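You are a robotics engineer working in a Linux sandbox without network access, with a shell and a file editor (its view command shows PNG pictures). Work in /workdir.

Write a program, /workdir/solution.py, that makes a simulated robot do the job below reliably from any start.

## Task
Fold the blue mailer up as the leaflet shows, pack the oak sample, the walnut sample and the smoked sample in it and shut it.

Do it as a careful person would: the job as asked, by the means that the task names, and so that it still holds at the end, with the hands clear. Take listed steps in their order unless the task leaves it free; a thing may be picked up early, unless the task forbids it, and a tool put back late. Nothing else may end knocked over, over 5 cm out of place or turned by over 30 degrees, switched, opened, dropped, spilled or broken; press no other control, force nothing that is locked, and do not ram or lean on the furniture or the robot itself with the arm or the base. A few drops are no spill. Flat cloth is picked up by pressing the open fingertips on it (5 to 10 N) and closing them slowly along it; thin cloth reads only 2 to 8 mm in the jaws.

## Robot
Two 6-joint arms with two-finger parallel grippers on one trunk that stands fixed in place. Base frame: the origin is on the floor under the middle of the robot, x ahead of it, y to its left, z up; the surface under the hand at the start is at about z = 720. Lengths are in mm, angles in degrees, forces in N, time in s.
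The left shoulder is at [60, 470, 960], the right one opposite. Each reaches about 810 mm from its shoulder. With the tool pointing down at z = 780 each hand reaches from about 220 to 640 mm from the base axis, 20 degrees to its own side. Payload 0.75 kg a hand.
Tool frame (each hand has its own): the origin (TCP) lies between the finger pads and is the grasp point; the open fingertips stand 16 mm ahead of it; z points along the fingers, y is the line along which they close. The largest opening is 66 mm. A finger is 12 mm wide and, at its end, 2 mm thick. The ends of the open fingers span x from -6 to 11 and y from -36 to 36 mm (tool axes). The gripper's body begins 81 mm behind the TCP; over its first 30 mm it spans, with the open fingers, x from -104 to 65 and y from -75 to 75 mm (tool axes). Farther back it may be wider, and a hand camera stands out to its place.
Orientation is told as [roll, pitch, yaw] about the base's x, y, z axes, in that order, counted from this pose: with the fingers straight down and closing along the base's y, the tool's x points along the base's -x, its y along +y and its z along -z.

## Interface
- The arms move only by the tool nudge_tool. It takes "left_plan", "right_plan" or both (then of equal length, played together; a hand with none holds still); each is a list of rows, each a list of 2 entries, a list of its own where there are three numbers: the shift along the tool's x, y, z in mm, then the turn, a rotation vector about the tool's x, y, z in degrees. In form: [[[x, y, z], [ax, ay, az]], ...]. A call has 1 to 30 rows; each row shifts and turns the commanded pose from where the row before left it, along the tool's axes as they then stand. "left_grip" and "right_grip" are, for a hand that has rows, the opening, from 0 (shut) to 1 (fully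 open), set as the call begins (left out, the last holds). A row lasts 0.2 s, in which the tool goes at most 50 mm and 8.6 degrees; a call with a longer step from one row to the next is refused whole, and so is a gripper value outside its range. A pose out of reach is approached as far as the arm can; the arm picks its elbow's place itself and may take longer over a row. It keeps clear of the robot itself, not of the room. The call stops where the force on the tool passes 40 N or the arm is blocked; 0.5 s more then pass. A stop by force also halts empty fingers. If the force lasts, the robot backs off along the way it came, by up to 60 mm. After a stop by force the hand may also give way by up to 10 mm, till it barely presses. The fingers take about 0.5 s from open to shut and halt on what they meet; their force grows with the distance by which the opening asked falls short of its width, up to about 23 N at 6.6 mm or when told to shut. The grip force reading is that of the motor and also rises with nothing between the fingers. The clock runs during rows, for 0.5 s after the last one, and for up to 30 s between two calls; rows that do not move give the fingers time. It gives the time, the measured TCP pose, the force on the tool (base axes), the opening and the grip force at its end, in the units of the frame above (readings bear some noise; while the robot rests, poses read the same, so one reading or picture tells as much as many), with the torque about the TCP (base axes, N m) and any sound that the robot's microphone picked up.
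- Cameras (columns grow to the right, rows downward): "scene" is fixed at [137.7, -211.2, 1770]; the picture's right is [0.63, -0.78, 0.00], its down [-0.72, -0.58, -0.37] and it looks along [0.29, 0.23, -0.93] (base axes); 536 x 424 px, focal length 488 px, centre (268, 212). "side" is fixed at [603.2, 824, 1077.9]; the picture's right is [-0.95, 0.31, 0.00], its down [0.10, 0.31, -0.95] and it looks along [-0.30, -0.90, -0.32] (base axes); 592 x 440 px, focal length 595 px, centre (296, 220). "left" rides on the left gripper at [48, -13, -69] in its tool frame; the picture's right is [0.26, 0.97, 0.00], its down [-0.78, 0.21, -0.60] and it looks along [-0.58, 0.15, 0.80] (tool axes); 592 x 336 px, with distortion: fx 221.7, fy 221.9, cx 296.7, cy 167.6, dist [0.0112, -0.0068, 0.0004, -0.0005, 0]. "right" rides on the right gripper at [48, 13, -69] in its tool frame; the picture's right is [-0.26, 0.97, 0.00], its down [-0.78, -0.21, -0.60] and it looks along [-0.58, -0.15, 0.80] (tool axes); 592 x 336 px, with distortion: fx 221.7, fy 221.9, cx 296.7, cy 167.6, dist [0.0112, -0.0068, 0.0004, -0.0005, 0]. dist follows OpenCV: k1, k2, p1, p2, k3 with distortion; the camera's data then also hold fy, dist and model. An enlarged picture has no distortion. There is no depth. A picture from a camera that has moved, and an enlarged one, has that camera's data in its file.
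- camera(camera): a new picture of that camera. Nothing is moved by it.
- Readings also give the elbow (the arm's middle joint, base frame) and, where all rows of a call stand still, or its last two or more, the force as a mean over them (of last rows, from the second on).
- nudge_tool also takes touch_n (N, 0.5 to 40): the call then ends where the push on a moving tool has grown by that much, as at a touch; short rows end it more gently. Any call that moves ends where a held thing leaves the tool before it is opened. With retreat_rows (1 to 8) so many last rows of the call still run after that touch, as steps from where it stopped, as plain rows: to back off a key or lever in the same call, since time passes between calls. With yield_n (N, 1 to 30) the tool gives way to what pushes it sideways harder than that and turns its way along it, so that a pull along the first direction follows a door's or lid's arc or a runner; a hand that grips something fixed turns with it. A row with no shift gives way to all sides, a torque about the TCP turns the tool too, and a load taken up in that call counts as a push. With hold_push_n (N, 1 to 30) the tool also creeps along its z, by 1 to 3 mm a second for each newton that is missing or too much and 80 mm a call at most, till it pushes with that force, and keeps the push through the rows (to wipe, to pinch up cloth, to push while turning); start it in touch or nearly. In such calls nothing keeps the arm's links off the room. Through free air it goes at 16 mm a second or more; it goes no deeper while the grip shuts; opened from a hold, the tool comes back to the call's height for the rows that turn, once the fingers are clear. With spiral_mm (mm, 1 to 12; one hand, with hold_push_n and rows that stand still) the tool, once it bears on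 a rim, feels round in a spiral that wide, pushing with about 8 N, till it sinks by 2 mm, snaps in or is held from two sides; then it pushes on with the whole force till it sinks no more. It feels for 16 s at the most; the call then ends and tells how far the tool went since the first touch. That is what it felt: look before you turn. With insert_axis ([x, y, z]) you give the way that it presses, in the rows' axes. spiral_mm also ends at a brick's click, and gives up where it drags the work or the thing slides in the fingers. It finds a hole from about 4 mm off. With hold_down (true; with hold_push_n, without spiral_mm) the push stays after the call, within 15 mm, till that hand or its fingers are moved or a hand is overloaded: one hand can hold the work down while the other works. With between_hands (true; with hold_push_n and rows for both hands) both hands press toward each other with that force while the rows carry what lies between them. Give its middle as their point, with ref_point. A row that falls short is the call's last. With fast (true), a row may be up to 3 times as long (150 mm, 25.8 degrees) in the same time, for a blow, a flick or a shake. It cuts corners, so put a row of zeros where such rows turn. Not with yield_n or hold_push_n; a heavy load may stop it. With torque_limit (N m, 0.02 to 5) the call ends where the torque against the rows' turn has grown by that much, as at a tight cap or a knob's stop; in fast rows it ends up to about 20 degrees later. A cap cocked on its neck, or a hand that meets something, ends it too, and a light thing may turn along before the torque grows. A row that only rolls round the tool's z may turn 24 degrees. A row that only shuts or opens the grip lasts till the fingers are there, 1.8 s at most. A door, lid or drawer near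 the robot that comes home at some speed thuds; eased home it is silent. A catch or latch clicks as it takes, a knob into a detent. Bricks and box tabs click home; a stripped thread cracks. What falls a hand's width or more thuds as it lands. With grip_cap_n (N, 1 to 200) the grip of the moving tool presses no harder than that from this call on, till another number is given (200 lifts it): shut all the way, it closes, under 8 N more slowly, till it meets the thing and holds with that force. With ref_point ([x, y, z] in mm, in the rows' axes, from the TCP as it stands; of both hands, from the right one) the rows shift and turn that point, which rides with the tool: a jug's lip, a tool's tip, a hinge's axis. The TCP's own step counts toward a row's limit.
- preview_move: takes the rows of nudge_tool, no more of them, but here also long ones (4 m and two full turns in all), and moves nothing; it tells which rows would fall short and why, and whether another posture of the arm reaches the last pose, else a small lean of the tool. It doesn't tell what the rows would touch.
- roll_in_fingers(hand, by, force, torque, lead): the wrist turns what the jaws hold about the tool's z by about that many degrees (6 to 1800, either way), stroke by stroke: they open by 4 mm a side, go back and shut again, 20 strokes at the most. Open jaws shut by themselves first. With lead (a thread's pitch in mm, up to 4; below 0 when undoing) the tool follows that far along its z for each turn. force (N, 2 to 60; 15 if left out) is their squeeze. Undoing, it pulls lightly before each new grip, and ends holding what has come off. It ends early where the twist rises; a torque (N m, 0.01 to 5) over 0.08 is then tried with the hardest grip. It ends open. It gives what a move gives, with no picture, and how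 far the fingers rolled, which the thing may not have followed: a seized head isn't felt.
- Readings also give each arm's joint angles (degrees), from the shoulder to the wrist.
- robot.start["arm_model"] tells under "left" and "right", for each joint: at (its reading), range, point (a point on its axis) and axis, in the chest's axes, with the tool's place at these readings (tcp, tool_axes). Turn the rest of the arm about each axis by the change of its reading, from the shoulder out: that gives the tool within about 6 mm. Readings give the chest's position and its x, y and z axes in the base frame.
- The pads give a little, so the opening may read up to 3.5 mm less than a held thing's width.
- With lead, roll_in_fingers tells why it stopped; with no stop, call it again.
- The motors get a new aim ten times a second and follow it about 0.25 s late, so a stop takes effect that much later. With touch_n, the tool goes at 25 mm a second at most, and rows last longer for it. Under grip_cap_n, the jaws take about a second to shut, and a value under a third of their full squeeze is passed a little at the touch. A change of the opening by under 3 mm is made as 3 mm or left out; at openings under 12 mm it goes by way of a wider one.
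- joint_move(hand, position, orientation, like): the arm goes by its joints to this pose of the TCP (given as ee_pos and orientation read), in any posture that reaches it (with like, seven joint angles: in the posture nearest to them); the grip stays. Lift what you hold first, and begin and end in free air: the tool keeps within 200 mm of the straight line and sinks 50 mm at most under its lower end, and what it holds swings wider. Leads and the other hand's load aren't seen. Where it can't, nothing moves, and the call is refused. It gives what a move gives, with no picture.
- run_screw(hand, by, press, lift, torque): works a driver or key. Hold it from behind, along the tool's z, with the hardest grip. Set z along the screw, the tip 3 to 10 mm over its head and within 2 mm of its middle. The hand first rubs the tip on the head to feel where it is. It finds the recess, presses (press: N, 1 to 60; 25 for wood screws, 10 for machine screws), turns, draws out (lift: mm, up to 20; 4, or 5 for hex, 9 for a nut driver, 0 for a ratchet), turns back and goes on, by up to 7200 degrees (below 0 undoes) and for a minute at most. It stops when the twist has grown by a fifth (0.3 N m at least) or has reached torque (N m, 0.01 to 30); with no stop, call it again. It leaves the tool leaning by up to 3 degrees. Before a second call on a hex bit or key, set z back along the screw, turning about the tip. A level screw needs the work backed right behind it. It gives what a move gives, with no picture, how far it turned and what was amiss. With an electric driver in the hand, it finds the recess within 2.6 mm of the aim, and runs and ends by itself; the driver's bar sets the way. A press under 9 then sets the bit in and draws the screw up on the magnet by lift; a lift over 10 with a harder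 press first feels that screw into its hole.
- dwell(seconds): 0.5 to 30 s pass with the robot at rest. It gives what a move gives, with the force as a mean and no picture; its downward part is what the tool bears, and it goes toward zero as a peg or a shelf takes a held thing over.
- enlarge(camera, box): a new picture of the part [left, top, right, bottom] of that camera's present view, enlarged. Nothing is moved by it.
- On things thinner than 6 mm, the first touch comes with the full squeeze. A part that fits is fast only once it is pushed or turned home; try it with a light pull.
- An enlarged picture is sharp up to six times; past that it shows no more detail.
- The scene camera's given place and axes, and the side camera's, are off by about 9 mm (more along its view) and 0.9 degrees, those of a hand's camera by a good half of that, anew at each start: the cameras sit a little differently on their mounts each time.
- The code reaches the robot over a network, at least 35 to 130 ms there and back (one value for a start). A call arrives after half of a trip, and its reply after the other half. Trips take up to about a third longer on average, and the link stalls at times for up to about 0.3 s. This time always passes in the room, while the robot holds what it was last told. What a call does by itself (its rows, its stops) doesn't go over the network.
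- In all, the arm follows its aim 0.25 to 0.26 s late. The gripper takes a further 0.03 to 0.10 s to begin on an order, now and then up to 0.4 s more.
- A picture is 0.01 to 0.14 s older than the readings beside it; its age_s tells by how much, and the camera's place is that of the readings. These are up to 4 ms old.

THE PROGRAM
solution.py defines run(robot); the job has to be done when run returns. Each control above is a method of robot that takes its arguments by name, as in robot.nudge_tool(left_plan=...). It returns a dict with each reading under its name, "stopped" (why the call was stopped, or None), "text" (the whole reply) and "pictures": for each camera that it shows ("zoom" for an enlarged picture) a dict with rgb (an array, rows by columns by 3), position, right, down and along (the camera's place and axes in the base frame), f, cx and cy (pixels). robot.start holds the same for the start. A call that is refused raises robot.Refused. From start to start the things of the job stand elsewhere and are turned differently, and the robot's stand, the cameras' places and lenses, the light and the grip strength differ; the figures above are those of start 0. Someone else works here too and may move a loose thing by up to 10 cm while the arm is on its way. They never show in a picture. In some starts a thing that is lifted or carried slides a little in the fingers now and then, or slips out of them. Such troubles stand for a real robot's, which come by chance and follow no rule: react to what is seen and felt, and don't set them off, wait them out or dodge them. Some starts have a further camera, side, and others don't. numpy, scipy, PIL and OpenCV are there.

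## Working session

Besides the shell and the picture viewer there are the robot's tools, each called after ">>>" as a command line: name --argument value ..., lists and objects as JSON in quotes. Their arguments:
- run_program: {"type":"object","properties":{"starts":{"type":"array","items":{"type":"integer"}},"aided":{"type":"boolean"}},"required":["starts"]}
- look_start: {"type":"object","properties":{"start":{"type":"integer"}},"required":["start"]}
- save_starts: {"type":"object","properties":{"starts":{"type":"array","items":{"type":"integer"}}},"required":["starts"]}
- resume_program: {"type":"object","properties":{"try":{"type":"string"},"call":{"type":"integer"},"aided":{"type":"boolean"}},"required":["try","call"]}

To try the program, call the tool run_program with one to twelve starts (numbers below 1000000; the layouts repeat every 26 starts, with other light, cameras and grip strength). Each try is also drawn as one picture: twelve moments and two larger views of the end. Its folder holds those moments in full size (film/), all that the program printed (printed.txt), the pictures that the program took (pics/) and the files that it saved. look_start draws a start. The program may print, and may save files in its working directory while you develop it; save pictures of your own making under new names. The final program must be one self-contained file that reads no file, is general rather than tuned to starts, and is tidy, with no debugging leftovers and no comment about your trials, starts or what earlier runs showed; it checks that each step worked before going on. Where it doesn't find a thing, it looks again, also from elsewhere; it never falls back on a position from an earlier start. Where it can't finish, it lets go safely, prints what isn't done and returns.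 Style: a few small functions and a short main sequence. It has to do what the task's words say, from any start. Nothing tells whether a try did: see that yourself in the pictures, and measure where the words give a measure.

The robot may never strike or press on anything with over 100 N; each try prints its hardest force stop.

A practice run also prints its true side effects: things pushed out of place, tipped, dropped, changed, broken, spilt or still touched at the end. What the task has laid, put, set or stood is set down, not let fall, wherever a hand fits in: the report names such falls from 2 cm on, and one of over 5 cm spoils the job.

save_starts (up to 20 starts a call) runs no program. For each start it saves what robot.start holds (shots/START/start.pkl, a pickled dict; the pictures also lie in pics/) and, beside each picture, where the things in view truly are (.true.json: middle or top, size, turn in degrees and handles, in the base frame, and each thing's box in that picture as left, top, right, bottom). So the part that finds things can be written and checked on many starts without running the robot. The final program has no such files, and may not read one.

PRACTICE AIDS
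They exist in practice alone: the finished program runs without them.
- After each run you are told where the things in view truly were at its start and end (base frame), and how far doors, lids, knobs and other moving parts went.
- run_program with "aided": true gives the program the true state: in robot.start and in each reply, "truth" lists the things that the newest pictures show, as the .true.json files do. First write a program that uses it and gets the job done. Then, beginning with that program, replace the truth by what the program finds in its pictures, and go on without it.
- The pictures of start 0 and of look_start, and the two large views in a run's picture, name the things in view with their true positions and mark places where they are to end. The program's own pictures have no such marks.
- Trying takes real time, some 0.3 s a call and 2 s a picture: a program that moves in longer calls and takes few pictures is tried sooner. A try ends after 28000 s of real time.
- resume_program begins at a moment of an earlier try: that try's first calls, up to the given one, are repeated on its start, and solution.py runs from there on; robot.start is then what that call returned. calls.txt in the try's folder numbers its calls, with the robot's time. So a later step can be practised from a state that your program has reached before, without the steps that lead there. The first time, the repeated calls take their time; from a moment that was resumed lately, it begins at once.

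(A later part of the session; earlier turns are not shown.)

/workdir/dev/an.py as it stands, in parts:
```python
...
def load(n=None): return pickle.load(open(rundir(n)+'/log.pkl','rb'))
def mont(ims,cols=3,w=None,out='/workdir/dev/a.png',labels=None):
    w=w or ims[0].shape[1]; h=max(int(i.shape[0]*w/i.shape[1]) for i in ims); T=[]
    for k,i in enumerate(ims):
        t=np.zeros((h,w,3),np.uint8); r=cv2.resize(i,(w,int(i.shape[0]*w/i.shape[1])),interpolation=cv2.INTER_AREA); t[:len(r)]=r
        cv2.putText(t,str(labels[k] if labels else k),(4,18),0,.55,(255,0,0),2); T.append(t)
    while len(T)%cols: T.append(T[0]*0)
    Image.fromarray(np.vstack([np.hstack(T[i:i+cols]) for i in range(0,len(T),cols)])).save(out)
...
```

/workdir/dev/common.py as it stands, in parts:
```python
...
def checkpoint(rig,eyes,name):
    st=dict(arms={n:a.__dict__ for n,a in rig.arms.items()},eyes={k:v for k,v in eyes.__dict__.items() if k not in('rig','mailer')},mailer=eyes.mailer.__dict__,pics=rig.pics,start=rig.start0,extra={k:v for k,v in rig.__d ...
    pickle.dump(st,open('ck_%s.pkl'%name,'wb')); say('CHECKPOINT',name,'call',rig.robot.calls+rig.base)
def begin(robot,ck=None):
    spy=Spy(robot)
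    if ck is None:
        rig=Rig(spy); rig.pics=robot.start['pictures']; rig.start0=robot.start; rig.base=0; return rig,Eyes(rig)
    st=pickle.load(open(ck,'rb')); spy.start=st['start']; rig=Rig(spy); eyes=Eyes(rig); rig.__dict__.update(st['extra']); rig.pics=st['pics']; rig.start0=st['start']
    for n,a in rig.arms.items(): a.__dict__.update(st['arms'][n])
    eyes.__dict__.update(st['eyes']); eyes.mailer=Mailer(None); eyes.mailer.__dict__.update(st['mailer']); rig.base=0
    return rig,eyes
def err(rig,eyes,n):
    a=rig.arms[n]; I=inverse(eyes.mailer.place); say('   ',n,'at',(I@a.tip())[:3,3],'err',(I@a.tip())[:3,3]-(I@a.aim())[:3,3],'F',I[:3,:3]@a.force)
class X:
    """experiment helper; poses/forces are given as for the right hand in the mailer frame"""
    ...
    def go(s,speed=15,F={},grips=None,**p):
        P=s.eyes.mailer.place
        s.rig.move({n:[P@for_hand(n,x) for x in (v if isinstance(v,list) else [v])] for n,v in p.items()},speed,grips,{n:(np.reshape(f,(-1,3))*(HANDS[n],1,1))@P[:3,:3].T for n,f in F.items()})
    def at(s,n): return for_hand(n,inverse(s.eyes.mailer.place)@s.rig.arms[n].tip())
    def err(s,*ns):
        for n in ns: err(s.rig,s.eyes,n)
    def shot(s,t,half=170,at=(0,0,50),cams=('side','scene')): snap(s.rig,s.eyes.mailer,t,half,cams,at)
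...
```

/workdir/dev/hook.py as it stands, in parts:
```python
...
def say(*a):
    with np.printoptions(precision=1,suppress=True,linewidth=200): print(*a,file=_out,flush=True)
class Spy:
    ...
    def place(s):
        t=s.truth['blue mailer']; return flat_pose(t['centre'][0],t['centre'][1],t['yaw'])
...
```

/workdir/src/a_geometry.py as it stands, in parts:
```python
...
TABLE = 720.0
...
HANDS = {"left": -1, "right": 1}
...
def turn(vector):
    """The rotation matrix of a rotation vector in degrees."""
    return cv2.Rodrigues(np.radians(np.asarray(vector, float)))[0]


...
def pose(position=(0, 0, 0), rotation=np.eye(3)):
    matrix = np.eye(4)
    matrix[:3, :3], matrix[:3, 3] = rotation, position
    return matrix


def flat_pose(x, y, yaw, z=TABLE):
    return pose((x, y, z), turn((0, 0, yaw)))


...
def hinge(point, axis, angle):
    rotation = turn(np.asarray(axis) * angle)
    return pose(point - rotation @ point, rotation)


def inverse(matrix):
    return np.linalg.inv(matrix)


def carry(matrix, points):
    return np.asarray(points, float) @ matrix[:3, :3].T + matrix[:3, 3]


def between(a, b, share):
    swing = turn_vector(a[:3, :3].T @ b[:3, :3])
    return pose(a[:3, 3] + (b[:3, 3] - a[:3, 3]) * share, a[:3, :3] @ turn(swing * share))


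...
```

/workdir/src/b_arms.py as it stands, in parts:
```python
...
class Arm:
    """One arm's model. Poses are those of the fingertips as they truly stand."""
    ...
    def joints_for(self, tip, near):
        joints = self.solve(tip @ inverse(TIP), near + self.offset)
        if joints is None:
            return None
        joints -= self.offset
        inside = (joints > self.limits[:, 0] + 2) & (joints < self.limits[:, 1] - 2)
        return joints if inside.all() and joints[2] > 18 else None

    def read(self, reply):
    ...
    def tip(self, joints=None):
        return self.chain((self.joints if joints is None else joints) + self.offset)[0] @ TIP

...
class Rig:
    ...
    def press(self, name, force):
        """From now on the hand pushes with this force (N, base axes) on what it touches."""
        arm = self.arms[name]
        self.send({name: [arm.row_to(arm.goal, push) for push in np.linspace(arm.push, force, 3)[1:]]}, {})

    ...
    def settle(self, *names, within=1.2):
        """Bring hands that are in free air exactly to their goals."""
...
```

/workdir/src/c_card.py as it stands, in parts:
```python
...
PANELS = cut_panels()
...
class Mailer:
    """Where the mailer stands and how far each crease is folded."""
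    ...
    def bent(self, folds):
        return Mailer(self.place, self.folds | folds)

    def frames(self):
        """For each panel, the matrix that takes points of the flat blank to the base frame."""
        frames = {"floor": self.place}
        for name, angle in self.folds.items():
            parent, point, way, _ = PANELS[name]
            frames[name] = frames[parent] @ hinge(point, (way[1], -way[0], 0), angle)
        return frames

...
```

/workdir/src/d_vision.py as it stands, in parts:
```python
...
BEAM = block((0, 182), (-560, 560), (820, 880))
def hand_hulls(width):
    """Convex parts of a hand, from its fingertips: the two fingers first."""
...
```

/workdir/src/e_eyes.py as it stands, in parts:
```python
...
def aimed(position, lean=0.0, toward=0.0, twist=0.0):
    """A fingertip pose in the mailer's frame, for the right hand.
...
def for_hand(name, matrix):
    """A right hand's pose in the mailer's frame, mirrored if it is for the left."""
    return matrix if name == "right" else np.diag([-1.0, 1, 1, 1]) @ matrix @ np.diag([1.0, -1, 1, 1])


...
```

```bash
cd /workdir; cat src/e_eyes.py dev/hook.py dev/common.py dev/e5.py dev/build.sh dev/show.py
```

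```text
# ---------------------------------------------------------------- knowing where things are

def aimed(position, lean=0.0, toward=0.0, twist=0.0):
    """A fingertip pose in the mailer's frame, for the right hand.

    Upright and untwisted, the fingers close along v with the camera on the right. The hand then leans by
    `lean` in the direction `toward` (0: right, 90: toward the lid).
    """
    axis = turn((0, 0, toward)) @ (0, 1, 0)
    return pose(position, turn(axis * lean) @ turn((0, 0, twist)) @ np.diag([1.0, -1, -1]))


def for_hand(name, matrix):
    """A right hand's pose in the mailer's frame, mirrored if it is for the left."""
    return matrix if name == "right" else np.diag([-1.0, 1, 1, 1]) @ matrix @ np.diag([1.0, -1, 1, 1])


class Eyes:
    """Calibrates the arms and cameras on the mailer, and keeps track of it."""

    def __init__(self, rig):
        self.rig = rig
        self.scene = camera_pose(rig.robot.start["pictures"]["scene"])
        self.mailer = None
        self.sightings = []
        self.tips_seen = {}

    def view(self, camera, box=None):
        picture = self.rig.picture(camera, box)
        arms = self.rig.arms
        hulls = [BEAM] + [hull for arm in arms.values() if arm.name != camera for hull in arm_hulls(arm)]
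        if camera == "scene":
            return View(picture, self.scene, hulls, margin=int(picture["f"] / 90))
        arm = arms[camera]
        return View(picture, arm.tip() @ inverse(TIP) @ arm.mount, hulls + arm_hulls(arm)[:2])

    def find_fingertips(self, name):
        """Measure where the open fingertips stand before the hand's camera."""
        arm = self.rig.arms[name]
        view = self.view(name, (166, 36, 426, 186))
        pixels = finger_corners(view, arm)
        corners = carry(TIP, [(6, side * arm.width / 2, 0) for side in (-1, 1)])
        centre = corners.mean(axis=0)

        def misses(change):
            seen = view.pixels(corners, shifted(arm.mount, change, centre))
            return np.r_[(seen - pixels).ravel(), change[:3] / 20, change[3:]]

        fit = least_squares(misses, np.zeros(6))
        if np.linalg.norm(fit.x[:3]) > 28 or np.abs(fit.fun).max() > 3:
            return False
        arm.mount = shifted(arm.mount, fit.x, centre)
        return True

    def sight(self, name, slack):
        """Note where a hand truly stands over the mailer, for the calibration."""
        arm = self.rig.arms[name]
        view = self.view(name)
        if locate_camera(view, self.mailer, arm.tip()[:3, 3], slack) < 0.7:
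            return False
        self.sightings.append((name, arm.joints.copy(), inverse(self.mailer.place) @ view.camera))
        return True

    def calibrate(self):
        """Fit the joints' offsets and the mailer's place to all sightings."""
        arms, place = self.rig.arms, self.mailer.place
        start = np.array([*place[:2, 3], yaw_of(place)])

        def misses(x):
            offsets = dict(zip(arms, x[3:].reshape(2, 6)))
            result = [(x[:3] - start) / (8, 8, 2), x[3:] / np.tile((1.5, 0.5, 0.5, 3, 3, 3), 2)]
            for name, joints, seen in self.sightings:
                model = arms[name].chain(joints + offsets[name])[0] @ TIP
                truth = flat_pose(*x[:3]) @ seen @ inverse(arms[name].mount) @ TIP
                result += [(truth[:3, 3] - model[:3, 3]) / 0.7, turn_vector(truth[:3, :3] @ model[:3, :3].T) / 0.5]
            return np.concatenate(result)

        fit = least_squares(misses, np.r_[start, np.ravel([arm.offset for arm in arms.values()])], loss="soft_l1")
        self.mailer.place = flat_pose(*fit.x[:3])
        for arm, offset in zip(arms.values(), fit.x[3:].reshape(2, 6)):
            arm.offset = offset
        return fit.fun[15:].reshape(-1, 6)


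# ---- dev hooks
import pickle, os
from PIL import Image as _Image
_out=open('log.txt','w'); _n=[0]; _LOG=[]
def say(*a):
    with np.printoptions(precision=1,suppress=True,linewidth=200): print(*a,file=_out,flush=True)
class Spy:
    def __init__(s,r): s._r=r; s.start=r.start; s.Refused=r.Refused; s.truth={}; s.calls=0; s.note(r.start)
    def note(s,r):
        s.fresh=[t['name'] for t in r.get('truth') or []]
        for t in r.get('truth') or []: s.truth[t['name']]=t
    def __getattr__(s,k):
        def f(**kw):
            r=getattr(s._r,k)(**kw); s.calls+=1; s.note(r)
            t=[l for l in r.get('text','').split('\n') if l and not l.startswith(('left_','right_','chest','clock','left joints','right joints'))]
            if t and k not in('camera','enlarge'): say('   #%d'%s.calls,*t)
            return r
        return f
    def angles(s):
        return ' '.join('%s=%.0f'%(''.join(w[0] for w in n.split()[2:]) if len(n.split())>3 else n.split()[2],s.truth[n]['now']) for n in sorted(s.fresh) if 'now' in s.truth[n] and abs(s.truth[n]['now'])>.6)
    def place(s):
        t=s.truth['blue mailer']; return flat_pose(t['centre'][0],t['centre'][1],t['yaw'])
def overlay(view,mailer=None,reach=4):
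    im=view.rgb.astype(np.uint8).copy()
    cs,_=cv2.findContours(view.hidden,cv2.RETR_LIST,cv2.CHAIN_APPROX_NONE); cv2.drawContours(im,cs,-1,(255,0,255),1)
    if mailer is not None:
        e=Edges(view,mailer,reach); fr=mailer.frames(); P=view.pixels(np.vstack([carry(fr[n],f) for n,f in e.flat.items()]))
        for p,sh,fo in zip(P,e.shown,e.found):
            if sh: cv2.circle(im,tuple((p*16).astype(int)),14,(0,255,0) if fo else (255,0,0),-1,cv2.LINE_AA,4)
    return im
def keep(im,tag):
    _n[0]+=1; _Image.fromarray(im).save('v%03d_%s.jpg'%(_n[0],tag.replace(' ','_')),quality=92)
def snap(rig,mailer,tag,half=150,cams=('side',),at=(0,0,50)):
    for cam in cams:
        if cam in HANDS: keep(rig.picture(cam)['rgb'],tag); continue
        p=rig.robot.start['pictures'][cam] if cam in rig.robot.start.get('pictures',{}) else rig.pics[cam]
        v=View(p,camera_pose(p)); P=carry(mailer.place,at); q=v.pixels(P); H,W=p['rgb'].shape[:2]
        h=min(half*p['f']/np.linalg.norm(P-p['position']),H/2); w=h*W/H; x=np.clip(q[0],w,W-w); y=np.clip(q[1],h,H-h)
        keep(rig.picture(cam,[x-w,y-h,x+w,y+h])['rgb'],tag)
    say('#%d'%rig.robot.calls,tag,rig.robot.angles(),'box',[rig.robot.truth['blue mailer'][k] for k in('centre','yaw','tilt')] if 'blue mailer' in rig.robot.fresh else '')

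def park(rig):
    rig.move({n:flat_pose(340,0,-90)@for_hand(n,aimed((300,0,230),twist=-45)) for n in HANDS},speed=40)
def calib(rig,eyes):
    park(rig)
    v=eyes.view('scene'); eyes.mailer,score=find_blank(v)
    for name in HANDS:
        arm=rig.arms[name]; first=True
        for p in (aimed((60,10,130),twist=-45),aimed((40,10,55),twist=-45),aimed((100,30,70),twist=0),aimed((110,30,70),30,0,0),aimed((150,20,70),45,0,0),aimed((110,30,80),30,0,-60),aimed((80,30,90),20,60,-80),aimed((60,0,70),twist=-90)):
            rig.move({name:eyes.mailer.place@for_hand(name,p)},speed=30); rig.settle(name)
            if not first and name not in eyes.tips_seen: eyes.tips_seen[name]=eyes.find_fingertips(name)
            ok=eyes.sight(name,(15,4) if first else (5,2)); r=eyes.calibrate(); first=False
            if not ok: say('sight failed')
        park(rig)
    v=eyes.view('scene'); say('scene cam',locate_camera(v,eyes.mailer,eyes.mailer.place[:3,3],(15,1.5))); eyes.scene=v.camera
def checkpoint(rig,eyes,name):
    st=dict(arms={n:a.__dict__ for n,a in rig.arms.items()},eyes={k:v for k,v in eyes.__dict__.items() if k not in('rig','mailer')},mailer=eyes.mailer.__dict__,pics=rig.pics,start=rig.start0,extra={k:v for k,v in rig.__dict__.items() if k not in('robot','arms','pics','start0')})
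    pickle.dump(st,open('ck_%s.pkl'%name,'wb')); say('CHECKPOINT',name,'call',rig.robot.calls+rig.base)
def begin(robot,ck=None):
    spy=Spy(robot)
    if ck is None:
        rig=Rig(spy); rig.pics=robot.start['pictures']; rig.start0=robot.start; rig.base=0; return rig,Eyes(rig)
    st=pickle.load(open(ck,'rb')); spy.start=st['start']; rig=Rig(spy); eyes=Eyes(rig); rig.__dict__.update(st['extra']); rig.pics=st['pics']; rig.start0=st['start']
    for n,a in rig.arms.items(): a.__dict__.update(st['arms'][n])
    eyes.__dict__.update(st['eyes']); eyes.mailer=Mailer(None); eyes.mailer.__dict__.update(st['mailer']); rig.base=0
    return rig,eyes
def err(rig,eyes,n):
    a=rig.arms[n]; I=inverse(eyes.mailer.place); say('   ',n,'at',(I@a.tip())[:3,3],'err',(I@a.tip())[:3,3]-(I@a.aim())[:3,3],'F',I[:3,:3]@a.force)
class X:
    """experiment helper; poses/forces are given as for the right hand in the mailer frame"""
    def __init__(s,rig,eyes): s.rig=rig; s.eyes=eyes
    def go(s,speed=15,F={},grips=None,**p):
        P=s.eyes.mailer.place
        s.rig.move({n:[P@for_hand(n,x) for x in (v if isinstance(v,list) else [v])] for n,v in p.items()},speed,grips,{n:(np.reshape(f,(-1,3))*(HANDS[n],1,1))@P[:3,:3].T for n,f in F.items()})
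    def at(s,n): return for_hand(n,inverse(s.eyes.mailer.place)@s.rig.arms[n].tip())
    def err(s,*ns):
        for n in ns: err(s.rig,s.eyes,n)
    def shot(s,t,half=170,at=(0,0,50),cams=('side','scene')): snap(s.rig,s.eyes.mailer,t,half,cams,at)
def cs(a): return np.cos(np.radians(a)),np.sin(np.radians(a))

def catch(x,n,edge,v,lean=15):
    low=lambda p,w: aimed(p,lean,0,-90)@pose((0,w/2,0))
    x.go(30,**{n:low((edge+6,v,12),66)},grips={n:66}); x.rig.settle(n)
    x.go(3,**{n:low((edge+6,v,0),66)},F={n:(0,0,-2.5)})
    p=(x.at(n)@pose((0,-33,0)))[:3,3]; say('landed',p)
    d=p[0]-edge+1.5; w=66-2*d
    x.rig.grip({n:w},2); x.err(n)
    p=(x.at(n)@pose((0,-x.rig.arms[n].width/2,0)))[:3,3]; say('closed',p,x.rig.arms[n].width)
    return p,w
def run(robot):
    rig,eyes=begin(robot,'/workdir/runs/009_start25/ck_cal.pkl'); x=X(rig,eyes)
    for a in rig.arms.values(): a.push=np.zeros(3)
    x.go(30,left=aimed((60,0,15),30,0,0),grips={'left':0}); rig.settle('left')
    x.go(4,left=aimed((60,0,6),30,0,0),F={'left':(0,0,-9)})
    for name,edge,hin,v in(('ear',132.3,85,-76),('inner',215,156.1,-25)):
        p,w=catch(x,'right',edge,v); x.shot('edge',40,(edge,v,10),('side',))
        r=edge-hin
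        arc=lambda a,r,w,lean=15: aimed((hin+r*cs(a)[0],v,1+r*cs(a)[1]),lean,0,-90)@pose((0,w/2,0))
        for A in((0,5,10,15),(20,25,30),(35,40,45)):
            x.go(3,right=[arc(a,r,w) for a in A],F={'right':[(-5*cs(a)[0],0,-5*cs(a)[1]) for a in A]}); x.err('right'); x.shot('at%d'%A[-1],70,(edge-20,v,20),('side',))
        x.go(10,right=arc(45,r+25,w),F={'right':(0,0,0)}); x.shot('rel',70,(edge-20,v,20),('side',))
        x.go(15,right=[arc(10,r+25,0,30),arc(3,r+10,0,30)],grips={'right':0})
        for top in(60,90,120):
            x.go(6,right=[arc(a,r-10,0,30) for a in range(10,top+1,10)]); x.shot('at%d'%top,70,(edge-20,v,20),('side',))
            x.go(6,right=[arc(a,r-10,0,30) for a in range(top,9,-10)]); x.shot('rel',70,(edge-20,v,20),('side',))
        robot.dwell(seconds=20); x.shot('later',70,(edge-20,v,20),('side',))
        x.go(20,right=arc(20,r+40,0))
#!/bin/bash
cd /workdir; cat src/*.py dev/hook.py "$@" > solution.py; python3 -m py_compile solution.py
# usage: show.py run cols width [indices or slices]
import sys; sys.path.insert(0,'/workdir/dev')
from an import *
d=rundir(sys.argv[1]); fs=sorted(glob.glob(d+'/v*.jpg'))
sel=[]
for a in sys.argv[4:]:
    if ':' in a: sel+=fs[slice(*[int(x) if x else None for x in a.split(':')])]
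    elif a.lstrip('-').isdigit(): sel.append(fs[int(a)])
    else: sel+=[f for f in fs if a in f.split('/')[-1]]
sel=sel or fs
mont([np.array(Image.open(f)) for f in sel],int(sys.argv[2]),int(sys.argv[3]),labels=[str(fs.index(f))+' '+f.split('/')[-1][5:-4] for f in sel])
```

View /workdir/start0/pics/000_scene.png

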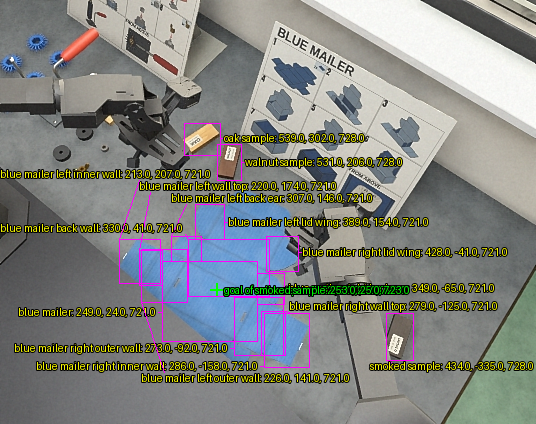

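```bash
cd /workdir; ls pics dev runs runs/011_start25 | head -120; cat runs/011_start25/log.txt; nproc; free -g
```

```text
dev:
a.png
an.py
b.png
base.py
build.sh
common.py
e1.py
e2.py
e3.py
e4.py
e5.py
geo.py
hook.py
kin.py
m0.png
m1.png
m2.png
mont.py
pnp.py
rect.py
show.py

pics:

runs:
003_start3
004_start7
005_start14
006_start14
007_start25
008_start25
009_start25
010_start25
011_start25

runs/011_start25:
calls.txt
film
film.png
log.txt
pics
printed.txt
solution.py
v001_edge.jpg
v002_at15.jpg
v003_at30.jpg
v004_at45.jpg
v005_rel.jpg
v006_at60.jpg
v007_rel.jpg
v008_at90.jpg
v009_rel.jpg
v010_at120.jpg
v011_rel.jpg
v012_later.jpg
v013_edge.jpg
v014_at15.jpg
v015_at30.jpg
v016_at45.jpg
v017_rel.jpg
v018_at60.jpg
v019_rel.jpg
v020_at90.jpg
v021_rel.jpg
v022_at120.jpg
v023_rel.jpg
v024_later.jpg
landed [141.5 -75.9   0.9]
    right at [111.8 -74.3   6.5] err [ 5.3  1.7 -2.1] F [ 6.  -5.   8.7]
closed [133.8 -74.6   0.8] 45.5
#10 edge  box [[314.0, -30.0, 721.0], -84.0, 0]
    right at [105.7 -75.8  22.3] err [-3.5  0.2  3.3] F [ 0.9  0.2 -5.1]
#12 at15 rfe=1 box [[314.0, -30.0, 721.0], -84.0, 0]
    right at [103.  -76.1  31.4] err [-1.5 -0.1  1. ] F [ 1.2  0.7 -6. ]
#14 at30 rfe=1 box [[314.0, -30.0, 721.0], -84.0, 0]
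    right at [ 95.5 -76.2  40. ] err [-1.4 -0.2 -0.2] F [ 1.9  0.5 -6. ]
#16 at45 rfe=1 box [[314.0, -31.0, 721.0], -84.0, 0]
#18 rel rfe=1 box [[314.0, -31.0, 721.0], -84.0, 0]
#21 at60 rfe=1 box [[314.0, -31.0, 721.0], -84.0, 0]
#23 rel rfe=1 box [[314.0, -31.0, 721.0], -84.0, 0]
#25 at90 rfe=1 box [[314.0, -31.0, 721.0], -84.0, 0]
#27 rel rfe=1 box [[314.0, -31.0, 721.0], -84.0, 0]
#29 at120 rfe=1 box [[314.0, -31.0, 721.0], -84.0, 0]
#31 rel rfe=1 box [[314.0, -31.0, 721.0], -84.0, 0]
#32 later rfe=1 box [[315.0, -32.0, 721.0], -84.0, 0]
landed [223.6 -26.9   0.9]
    right at [196.1 -25.4   6.7] err [ 6.9 -0.4 -1.9] F [ 8.  -7.1 11.9]
closed [218.5 -25.8   0.8] 46.5
#39 edge rfe=1 box [[315.0, -31.0, 721.0], -84.0, 0]
    right at [195.2 -26.4  21.3] err [ 4.3 -1.4 -0.8] F [ 5.   0.4 -5.8]
#41 at15 rfe=1 riw=3 row=3 rwt=4 box [[315.0, -31.0, 721.0], -84.0, 0]
    right at [191.2 -26.1  33.8] err [ 6.2 -1.1 -2.6] F [ 8.2 -2.4 -5.8]
#43 at30 rfe=1 riw=10 row=2 rwt=10 box [[315.0, -31.0, 721.0], -84.0, 0]
    right at [182.9 -25.8  45.5] err [ 7.2 -0.8 -3.1] F [ 8.7 -4.  -1.2]
#45 at45 rfe=1 riw=24 rwt=15 box [[315.0, -31.0, 721.0], -84.0, 0]
#47 rel rfe=1 riw=6 rwt=-2 box [[315.0, -31.0, 721.0], -84.0, 0]
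#50 at60 rfe=1 riw=58 rwt=12 box [[317.0, -30.0, 721.0], -84.0, 0]
#52 rel rfe=1 riw=27 box [[317.0, -30.0, 721.0], -84.0, 0]
#54 at90 rfe=1 riw=72 row=9 rwt=12 box [[317.0, -30.0, 721.0], -84.0, 0]
#56 rel rfe=1 riw=40 rwt=2 box [[317.0, -30.0, 721.0], -84.0, 0]
#58 at120 rfe=1 riw=115 row=9 rwt=11 box [[317.0, -30.0, 721.0], -84.0, 0]
#60 rel rfe=1 riw=58 rwt=1 box [[317.0, -30.0, 721.0], -84.0, 0]
#61 later rfe=1 riw=58 rwt=1 box [[317.0, -31.0, 721.0], -84.0, 0]
2
               total        used        free      shared  buff/cache   available
Mem:               3           0           3           0           0           3
Swap:              0           0           0
```

```bash
cd /workdir; python3 dev/show.py 011 3 520 12 15 16 17 19 21 22 2 0; ls runs/003_start3 runs/003_start3/pics | head -40
```

```text
runs/003_start3:
b1.png
calls.txt
film
film.png
l1.png
l2.png
l3.png
l4.png
pics
printed.txt
solution.py

runs/003_start3/pics:
000_left.json
000_left.png
000_right.json
000_right.png
000_scene.json
000_scene.png
000_side.json
000_side.png
001_zoom.json
001_zoom.png
002_zoom.json
002_zoom.png
003_zoom.json
003_zoom.png
004_zoom.json
004_zoom.png
005_zoom.json
005_zoom.png
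```

View /workdir/dev/a.png

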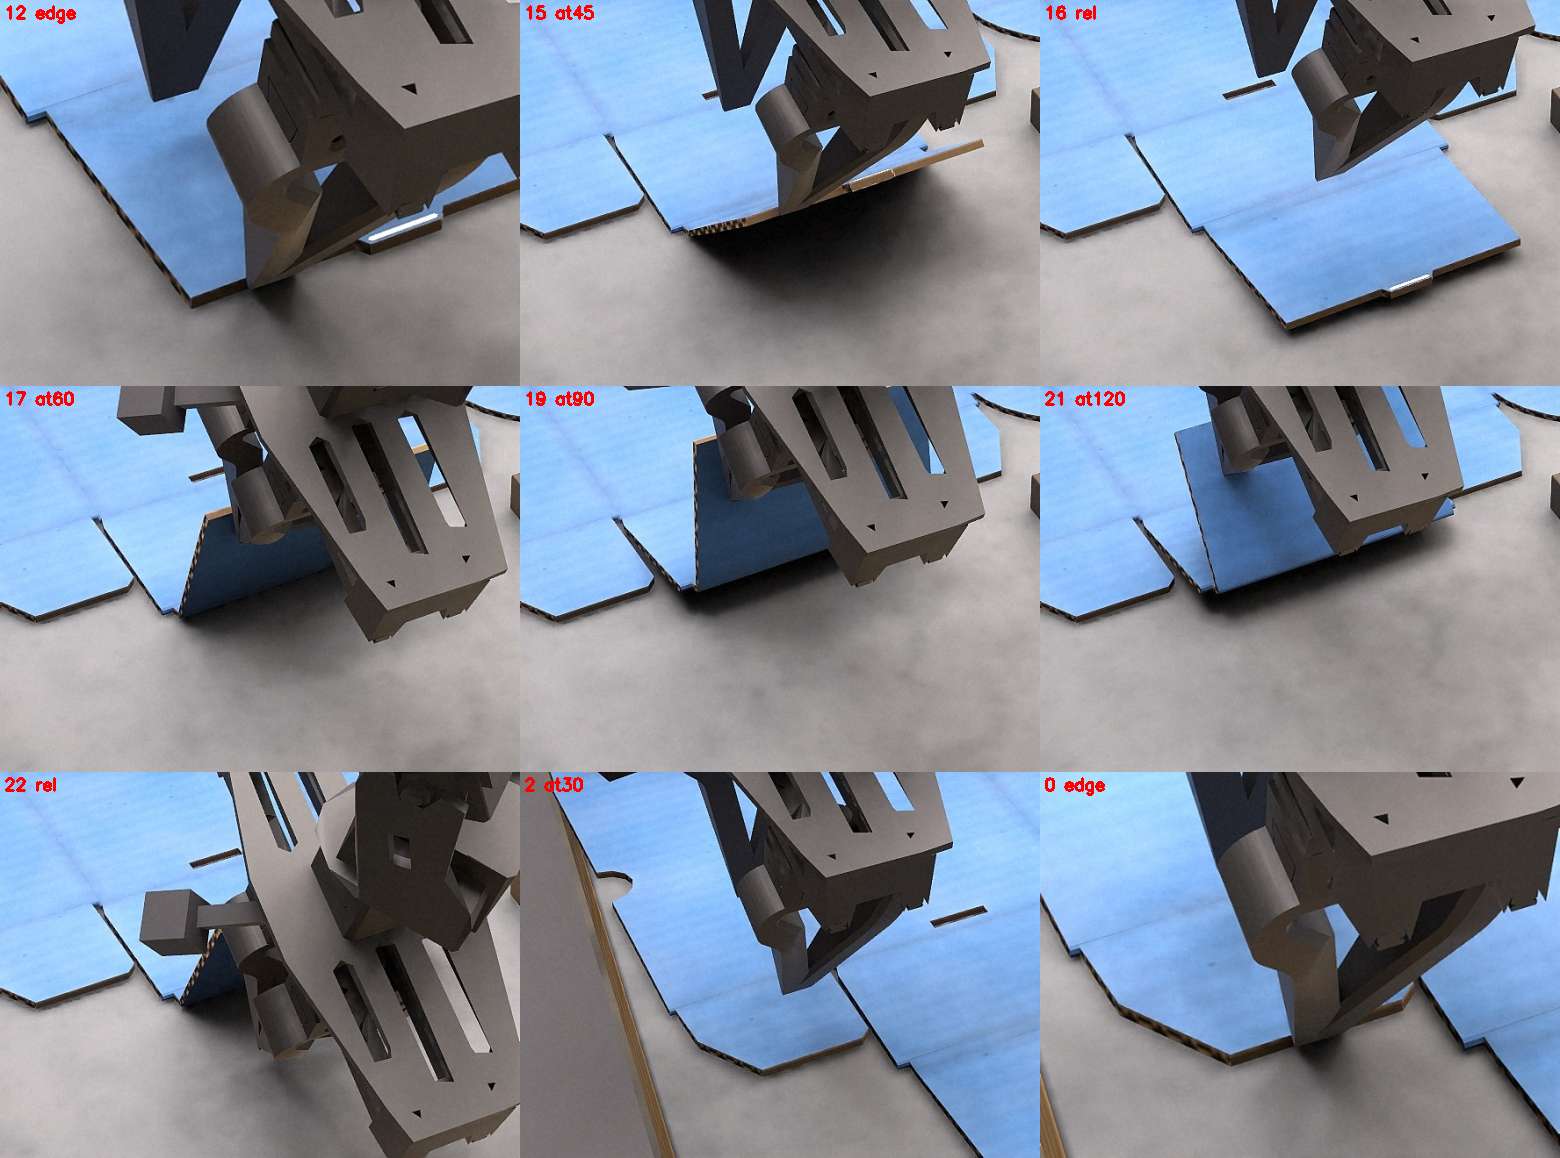

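```bash
cd /workdir; python3 -c "
import sys; sys.path.insert(0,'dev')
from an import *
fs=sorted(glob.glob('runs/003_start3/pics/*zoom.png'))
mont([np.array(Image.open(f).convert('RGB')) for f in fs],3,536,labels=fs)
"; python3 - <<'E'
import json
t=json.load(open('/workdir/shots/25/pics/000_scene.true.json'))
for x in (t if isinstance(t,list) else t.get('things',t)): print(x)
E
```

```text
{'name': 'blue mailer', 'centre': [312.0, -28.0, 721.0], 'size': [176.0, 103.0, 3.0], 'yaw': -84.0, 'tilt': 0, 'foot_top_z': [720.0, 723.0], 'box': [218, 251, 292, 334]}
{'name': 'oak sample', 'centre': [549.0, 376.0, 728.0], 'size': [84.0, 40.0, 16.0], 'yaw': 162.0, 'tilt': 0, 'foot_top_z': [720.0, 736.0], 'box': [202, 110, 234, 136]}
{'name': 'blue mailer inside', 'top': [316.0, -27.0, 723.0], 'size': [132.0, 76.0], 'yaw': -84.0}
{'name': 'walnut sample', 'centre': [514.0, 273.0, 728.0], 'size': [84.0, 40.0, 16.0], 'yaw': 127.0, 'tilt': 0, 'foot_top_z': [720.0, 736.0], 'box': [216, 145, 251, 165]}
{'name': 'smoked sample', 'centre': [447.0, -216.0, 728.0], 'size': [84.0, 40.0, 16.0], 'yaw': -90.0, 'tilt': 0, 'foot_top_z': [720.0, 736.0], 'box': [342, 287, 382, 326]}
{'name': 'blue mailer right outer wall', 'centre': [324.0, -146.0, 721.0], 'moves': 'turns', 'axis': [-1.0, -0.1, 0.0], 'pivot': [321.0, -115.0, 721.0], 'now': -0.0, 'shut_open': [90.0, 0.0], 'box': [278, 313, 308, 352]}
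{'name': 'blue mailer back wall', 'centre': [393.0, -19.0, 721.0], 'moves': 'turns', 'axis': [0.1, -1.0, 0.0], 'pivot': [363.0, -22.0, 721.0], 'now': -0.0, 'shut_open': [90.0, 0.0], 'box': [247, 240, 283, 278]}
{'name': 'blue mailer right back ear', 'centre': [403.0, -126.0, 721.0], 'handles': [[400.0, -144.0, 721.0]], 'moves': 'turns', 'axis': [-1.0, -0.1, 0.0], 'pivot': [403.0, -104.0, 721.0], 'now': 0.0, 'shut_open': [90.0, 0.0]}
{'name': 'blue mailer right wall top', 'centre': [327.0, -180.0, 721.0], 'moves': 'turns', 'axis': [-1.0, -0.1, 0.0], 'pivot': [327.0, -176.0, 721.0], 'now': -0.0, 'shut_open': [90.0, 0.0], 'box': [300, 340, 309, 353]}
{'name': 'blue mailer front wall', 'centre': [230.0, -36.0, 721.0], 'moves': 'turns', 'axis': [-0.1, 1.0, 0.0], 'pivot': [260.0, -33.0, 721.0], 'now': 0.0, 'shut_open': [90.0, 0.0], 'box': [202, 286, 276, 356]}
{'name': 'blue mailer right front ear', 'centre': [242.0, -143.0, 721.0], 'handles': [[248.0, -159.0, 721.0]], 'moves': 'turns', 'axis': [-1.0, -0.1, 0.0], 'pivot': [238.0, -120.0, 721.0], 'now': -0.0, 'shut_open': [90.0, 0.0], 'box': [260, 334, 291, 363]}
{'name': 'blue mailer right inner wall', 'centre': [330.0, -212.0, 721.0], 'handles': [[332.0, -235.0, 721.0]], 'moves': 'turns', 'axis': [-1.0, -0.1, 0.0], 'pivot': [327.0, -183.0, 721.0], 'now': -0.0, 'shut_open': [90.0, 0.0], 'box': [303, 334, 349, 363]}
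{'name': 'blue mailer lid', 'centre': [473.0, -11.0, 721.0], 'moves': 'turns', 'axis': [0.1, -1.0, 0.0], 'pivot': [424.0, -16.0, 721.0], 'now': -0.0, 'shut_open': [90.0, 0.0], 'box': [269, 206, 341, 257]}
{'name': 'blue mailer right lid wing', 'centre': [483.0, -110.0, 721.0], 'handles': [[495.0, -131.0, 721.0]], 'moves': 'turns', 'axis': [-1.0, -0.1, 0.0], 'pivot': [479.0, -88.0, 721.0], 'now': 0.0, 'shut_open': [90.0, 0.0], 'box': [330, 245, 353, 275]}
{'name': 'blue mailer left inner wall', 'centre': [293.0, 157.0, 721.0], 'handles': [[291.0, 180.0, 721.0]], 'moves': 'turns', 'axis': [1.0, 0.1, 0.0], 'pivot': [296.0, 128.0, 721.0], 'now': -0.0, 'shut_open': [90.0, 0.0], 'box': [180, 222, 224, 266]}
{'name': 'blue mailer left back ear', 'centre': [381.0, 87.0, 721.0], 'handles': [[376.0, 104.0, 721.0]], 'moves': 'turns', 'axis': [1.0, 0.1, 0.0], 'pivot': [386.0, 65.0, 721.0], 'now': 0.0, 'shut_open': [90.0, 0.0], 'box': [234, 227, 258, 251]}
```

View /workdir/dev/a.png

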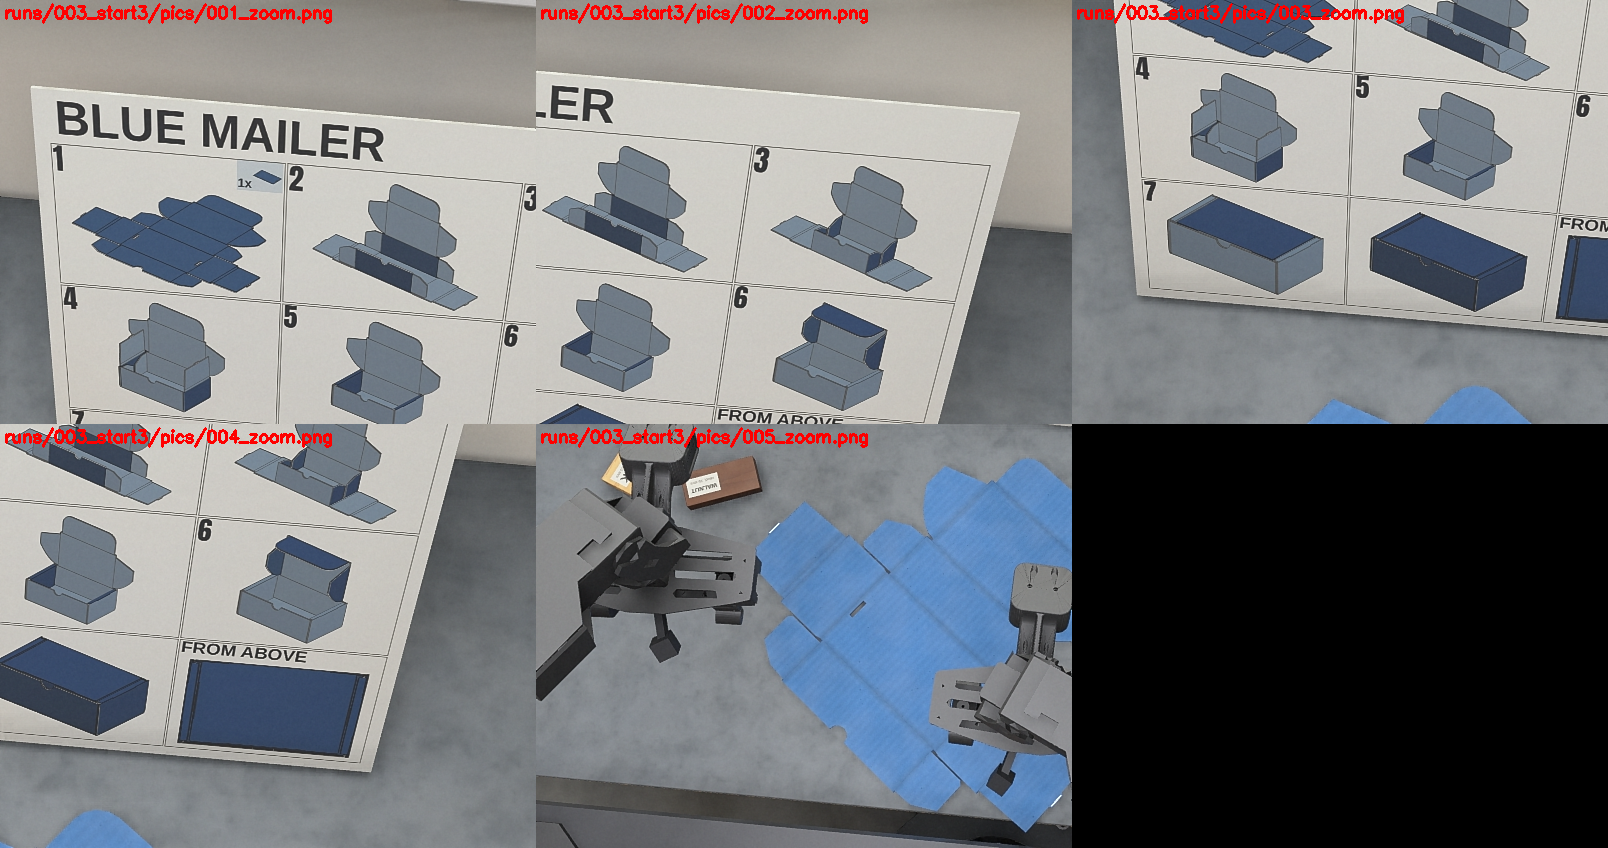

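```bash
cd /workdir
cat > src/f_moves.py <<'E'


# ---------------------------------------------------------------- working the card

def heading(angle):
    return turn((0, 0, angle))[:, 0]


def finger(point, out, twist, lean=0.0, tilt=0.0, width=0.0):
    """The right hand's pose that has the finger on the side `out` (a heading) with its tip at the point.

    The hand leans toward `out`, and tilts toward its camera.
    """
    upright = aimed((0, 0, 0), tilt, twist, twist)
    side = np.sign(upright[:3, 1] @ heading(out))
    corner = 6 * np.clip(tilt / 10, -1, 1)
    return pose(point, turn(heading(out + 90) * lean)) @ upright @ pose((-corner, -side * width / 2, 0))


def swung(panel, point, angle):
    """Where a point of the flat blank gets to when the panel's crease alone is folded."""
    _, pivot, way, _ = PANELS[panel]
    return carry(hinge(pivot, (way[1], -way[0], 0), angle), point)
E
cat > dev/e6.py <<'E'

def catch(x,n,panel,point,out,twist,lean,tilt,top,push=8,cams=('scene',)):
    rig=x.rig; o=heading(out); P=np.array([*point,0.6]); w=66
    f=lambda p: finger(p,out,twist,lean,tilt,w)
    now=lambda: (x.at(n)@inverse(f((0,0,0))))
    tipnow=lambda: carry(x.at(n),inverse(f((0,0,0)))[:3,3])
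    x.go(30,**{n:[f(P+5*o+(0,0,60)),f(P+5*o+(0,0,8))]},grips={n:w}); rig.settle(n)
    x.go(3,**{n:f(P+5*o)},F={n:(0,0,-2)}); say('landed',tipnow()-P)
    x.go(2,**{n:f(P)},F={n:-push*o+(0,0,-1)}); d=tipnow()-P; say('butted',d,d@o); x.err('left','right')
    P=P+o*min(d@o,0)
    A=np.linspace(0,top,9)
    x.go(4,**{n:[f(swung(panel,P,a)) for a in A]},F={n:[swung(panel,P-push*o,a)-swung(panel,P,a) for a in A]}); x.err(n); x.shot('lift',170,(60,100,30),cams)
    Q=swung(panel,P+25*o,top)
    x.go(8,**{n:f(Q)},F={n:(0,0,0)}); x.shot('rel',170,(60,100,30),cams)
    return f
def run(robot):
    rig,eyes=begin(robot,'/workdir/runs/009_start25/ck_cal.pkl'); x=X(rig,eyes)
    for a in rig.arms.values(): a.push=np.zeros(3)
    x.go(30,left=[aimed((0,-25,90),30,0,0),aimed((0,-25,15),30,0,0)],grips={'left':0}); rig.settle('left')
    x.go(4,left=aimed((0,-25,6),30,0,0),F={'left':(0,0,-14)})
    f=catch(x,'right','back',(96,199.4),71,-19,10,28,28,cams=('side','scene'))
    checkpoint(rig,eyes,'a')
E
cat > dev/reach.py <<'E'
import sys,pickle,glob; sys.path.insert(0,'/workdir')
import numpy as np
src=''.join(open(f).read() for f in sorted(glob.glob('/workdir/src/*.py')))
exec(src)
from scipy.spatial import ConvexHull
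start=pickle.load(open('/workdir/shots/25/start.pkl','rb'))
ARMS={n:Arm(n,start) for n in HANDS}
def ik(n,place,p):
    a=ARMS[n]; j=a.joints.copy(); T=place@for_hand(n,p); T0=a.tip(j)
    for s in np.linspace(0,1,8)[1:]:
        j2=a.joints_for(between(T0,T,s),j)
        if j2 is None: return None
        j=j2
    return j
def dense(h):
    s=np.linspace(0,1,9)[:,None,None,None]; return np.unique((h[:,None]*s+h*(1-s)).reshape(-1,3).round(1),axis=0)
def dist(A,B):
    """approximate signed distance between convex point sets"""
    r=[]
    for a,b in((A,B),(B,A)):
        e=ConvexHull(a).equations; r.append((dense(b)@e[:,:3].T+e[:,3]).max(1).min())
    return min(r)
def hulls(n,place,p,w): return [carry(place@for_hand(n,p),h) for h in hand_hulls(w)]
PART=['f-','f+','rail','body','D405','cam']
def card(m): return {k:carry(f,[(u,v,z) for u,v in PANELS[k][3] for z in(0,3)]) for k,f in m.frames().items()}
def check(tag,m,lim=8,**hs):
    out=[tag]; H={}
    for n,(p,w) in hs.items():
        j=ik(n,m.place,p); out.append('%s %s'%(n,'UNREACHABLE' if j is None else j.round().astype(int)))
        H[n]=hulls(n,m.place,p,w); obs=card(m)|{'BEAM':BEAM}
        for nm,h in zip(PART,H[n]):
            if h[:,2].min()<TABLE+lim and nm[0]!='f': out.append('%s-table %.0f'%(nm,h[:,2].min()-TABLE))
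            for k,o in obs.items():
                if np.any(h.min(0)>o.max(0)+lim) or np.any(o.min(0)>h.max(0)+lim): continue
                d=dist(h,o)
                if d<lim: out.append('%s-%s %.0f'%(nm,k,d))
    if len(H)==2:
        d,a,b=min((dist(a,b),na,nb) for na,a in zip(PART,H['left']) for nb,b in zip(PART,H['right'])); out.append('hands %s/%s %.0f'%(a,b,d))
    print(' | '.join(out))
E
cat > /tmp/t.py <<'E'
exec(open('/workdir/dev/reach.py').read())
print(ARMS['right'].limits.T)
m=Mailer(flat_pose(312,-28,-84))
for a in (0,28,60,90):
    check(str(a),m.bent({'back':a}),left=(aimed((0,-25,6),30,0,0),0),right=(finger(swung('back',(96,204,0.6),a),71,-19,10,28,66),66))
E
python3 /tmp/t.py; dev/build.sh dev/common.py dev/e6.py
```

```text
[[-175. -104.    2. -175. -105. -175.]
 [ 175.   70.  178.  175.  126.  175.]]
0 | left [ 61  43  94  39  18 -57] | f--floor 0 | f+-floor 0 | right [ 32  54  71  37  47 -66] | f--right wing 4 | hands rail/f+ 73
28 | left [ 61  43  94  39  18 -57] | f--floor 0 | f+-floor 0 | right [ 33  43  77  34  51 -62] | f--right wing 4 | hands rail/f+ 75
60 | left [ 61  43  94  39  18 -57] | f--floor 0 | f+-floor 0 | right [ 36  28  91  34  50 -58] | f--right wing 4 | hands D405/f+ 51
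90 | left [ 61  43  94  39  18 -57] | f--floor 0 | f+-floor 0 | rail-lid -0 | rail-left wing -0 | right [ 41  16 106  35  45 -55] | f--right wing 4 | hands D405/f+ 26
```

>>> resume_program --try "009_start25" --call 70 --aided true

```text
start 25: the program ran to its end; ended at 92 s after 15 calls; force stops 0; side effects: post box is still touched; picture: runs/012_start25/film.png
truly, at the start (base frame, mm): blue mailer middle [312.0, -28.0, 721.0], turned -84.0 degrees; oak sample middle [549.0, 376.0, 728.0], turned 162.0 degrees; blue mailer inside top [316.0, -27.0, 723.0], turned -84.0 degrees; walnut sample middle [514.0, 273.0, 728.0], turned 127.0 degrees; smoked sample middle [447.0, -216.0, 728.0], turned -90.0 degrees; blue mailer right outer wall middle [324.0, -146.0, 721.0], turned to -0.0 degrees (shut 90.0, open 0.0); blue mailer back wall middle [393.0, -19.0, 721.0], turned to -0.0 degrees (shut 90.0, open 0.0); blue mailer right back ear middle [403.0, -126.0, 721.0], turned to 0.0 degrees (shut 90.0, open 0.0); blue mailer right wall top middle [327.0, -180.0, 721.0], turned to -0.0 degrees (shut 90.0, open 0.0); blue mailer front wall middle [230.0, -36.0, 721.0], turned to 0.0 degrees (shut 90.0, open 0.0); blue mailer right front ear middle [242.0, -143.0, 721.0], turned to -0.0 degrees (shut 90.0, open 0.0); blue mailer right inner wall middle [330.0, -212.0, 721.0], turned to -0.0 degrees (shut 90.0, open 0.0); blue mailer lid middle [473.0, -11.0, 721.0], turned to -0.0 degrees (shut 90.0, open 0.0); blue mailer right lid wing middle [483.0, -110.0, 721.0], turned to 0.0 degrees (shut 90.0, open 0.0); blue mailer left inner wall middle [293.0, 157.0, 721.0], turned to -0.0 degrees (shut 90.0, open 0.0); blue mailer left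 back ear middle [381.0, 87.0, 721.0], turned to 0.0 degrees (shut 90.0, open 0.0)
truly, at the end (base frame, mm): blue mailer middle [312.0, -34.0, 721.0], turned -85.0 degrees; oak sample middle [549.0, 376.0, 728.0], turned 162.0 degrees; blue mailer inside top [316.0, -34.0, 723.0], turned -85.0 degrees; walnut sample middle [514.0, 273.0, 728.0], turned 127.0 degrees; smoked sample middle [447.0, -216.0, 728.0], turned -90.0 degrees; blue mailer front wall middle [231.0, -40.0, 722.0], turned to 0.1 degrees (shut 90.0, open 0.0); blue mailer right lid wing middle [482.0, -120.0, 725.0], turned to 0.6 degrees (shut 90.0, open 0.0); blue mailer back wall middle [394.0, -27.0, 722.0], turned to 1.3 degrees (shut 90.0, open 0.0); blue mailer left front ear middle [223.0, 67.0, 722.0], turned to 0.0 degrees (shut 90.0, open 0.0); blue mailer left outer wall middle [303.0, 85.0, 721.0], turned to 0.0 degrees (shut 90.0, open 0.0); blue mailer lid middle [474.0, -21.0, 725.0], turned to 0.7 degrees (shut 90.0, open 0.0); blue mailer right front ear middle [240.0, -147.0, 722.0], turned to 0.0 degrees (shut 90.0, open 0.0); blue mailer right outer wall middle [321.0, -152.0, 722.0], turned to 0.1 degrees (shut 90.0, open 0.0); blue mailer tuck flap middle [550.0, -15.0, 727.0], turned to -0.3 degrees (shut 90.0, open 0.0); blue mailer right back ear middle [401.0, -135.0, 722.0], turned to 0.0 degrees (shut 90.0, open 0.0); blue mailer left back ear middle [384.0, 80.0, 722.0], turned to 0.0 degrees (shut 90.0, open 0.0)
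truly, parts that move: blue mailer right outer wall turns from 90 (shut) to 0 (open) degrees: -0 at the start, -0 to 0.1 on the way, 0.1 at the end; blue mailer back wall turns from 90 (shut) to 0 (open) degrees: -0 at the start, -0 to 15.5 on the way, 1.3 at the end; blue mailer right back ear turns from 90 (shut) to 0 (open) degrees: 0 at the start, 0 to 0 on the way, 0 at the end; blue mailer right wall top turns from 90 (shut) to 0 (open) degrees: -0 at the start, -0 to -0 on the way, -0 at the end; blue mailer front wall turns from 90 (shut) to 0 (open) degrees: 0 at the start, 0 to 0.1 on the way, 0.1 at the end; blue mailer right front ear turns from 90 (shut) to 0 (open) degrees: -0 at the start, -0 to -0 on the way, 0 at the end; blue mailer right inner wall turns from 90 (shut) to 0 (open) degrees: -0 at the start, -0 to -0 on the way, -0 at the end; blue mailer lid turns from 90 (shut) to 0 (open) degrees: -0 at the start, -0 to 12.5 on the way, 0.7 at the end
```

```bash
cd /workdir; cat runs/012_start25/log.txt; python3 dev/show.py 012 2 640
```

```text
landed [1.8 5.5 1.2]
butted [1.5 2.9 1.1] 3.2255074568775686
    left at [  2.  -24.4   6.7] err [2.  0.6 0.7] F [-12.3  -3.6  25.1]
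    right at [ 81.9 173.8  10.1] err [1.3 3.  1. ] F [-3.2 11.5  0.2]
    right at [ 87.4 156.3  69.6] err [ 6.8  2.4 -9. ] F [-3.3 14.8 -5.4]
#12 lift bw=16 lid=12 rlw=5 box [[312.0, -34.0, 721.0], -85.0, 0]
#15 rel bw=1 lid=1 box [[312.0, -34.0, 721.0], -85.0, 0]
CHECKPOINT a call 15
```

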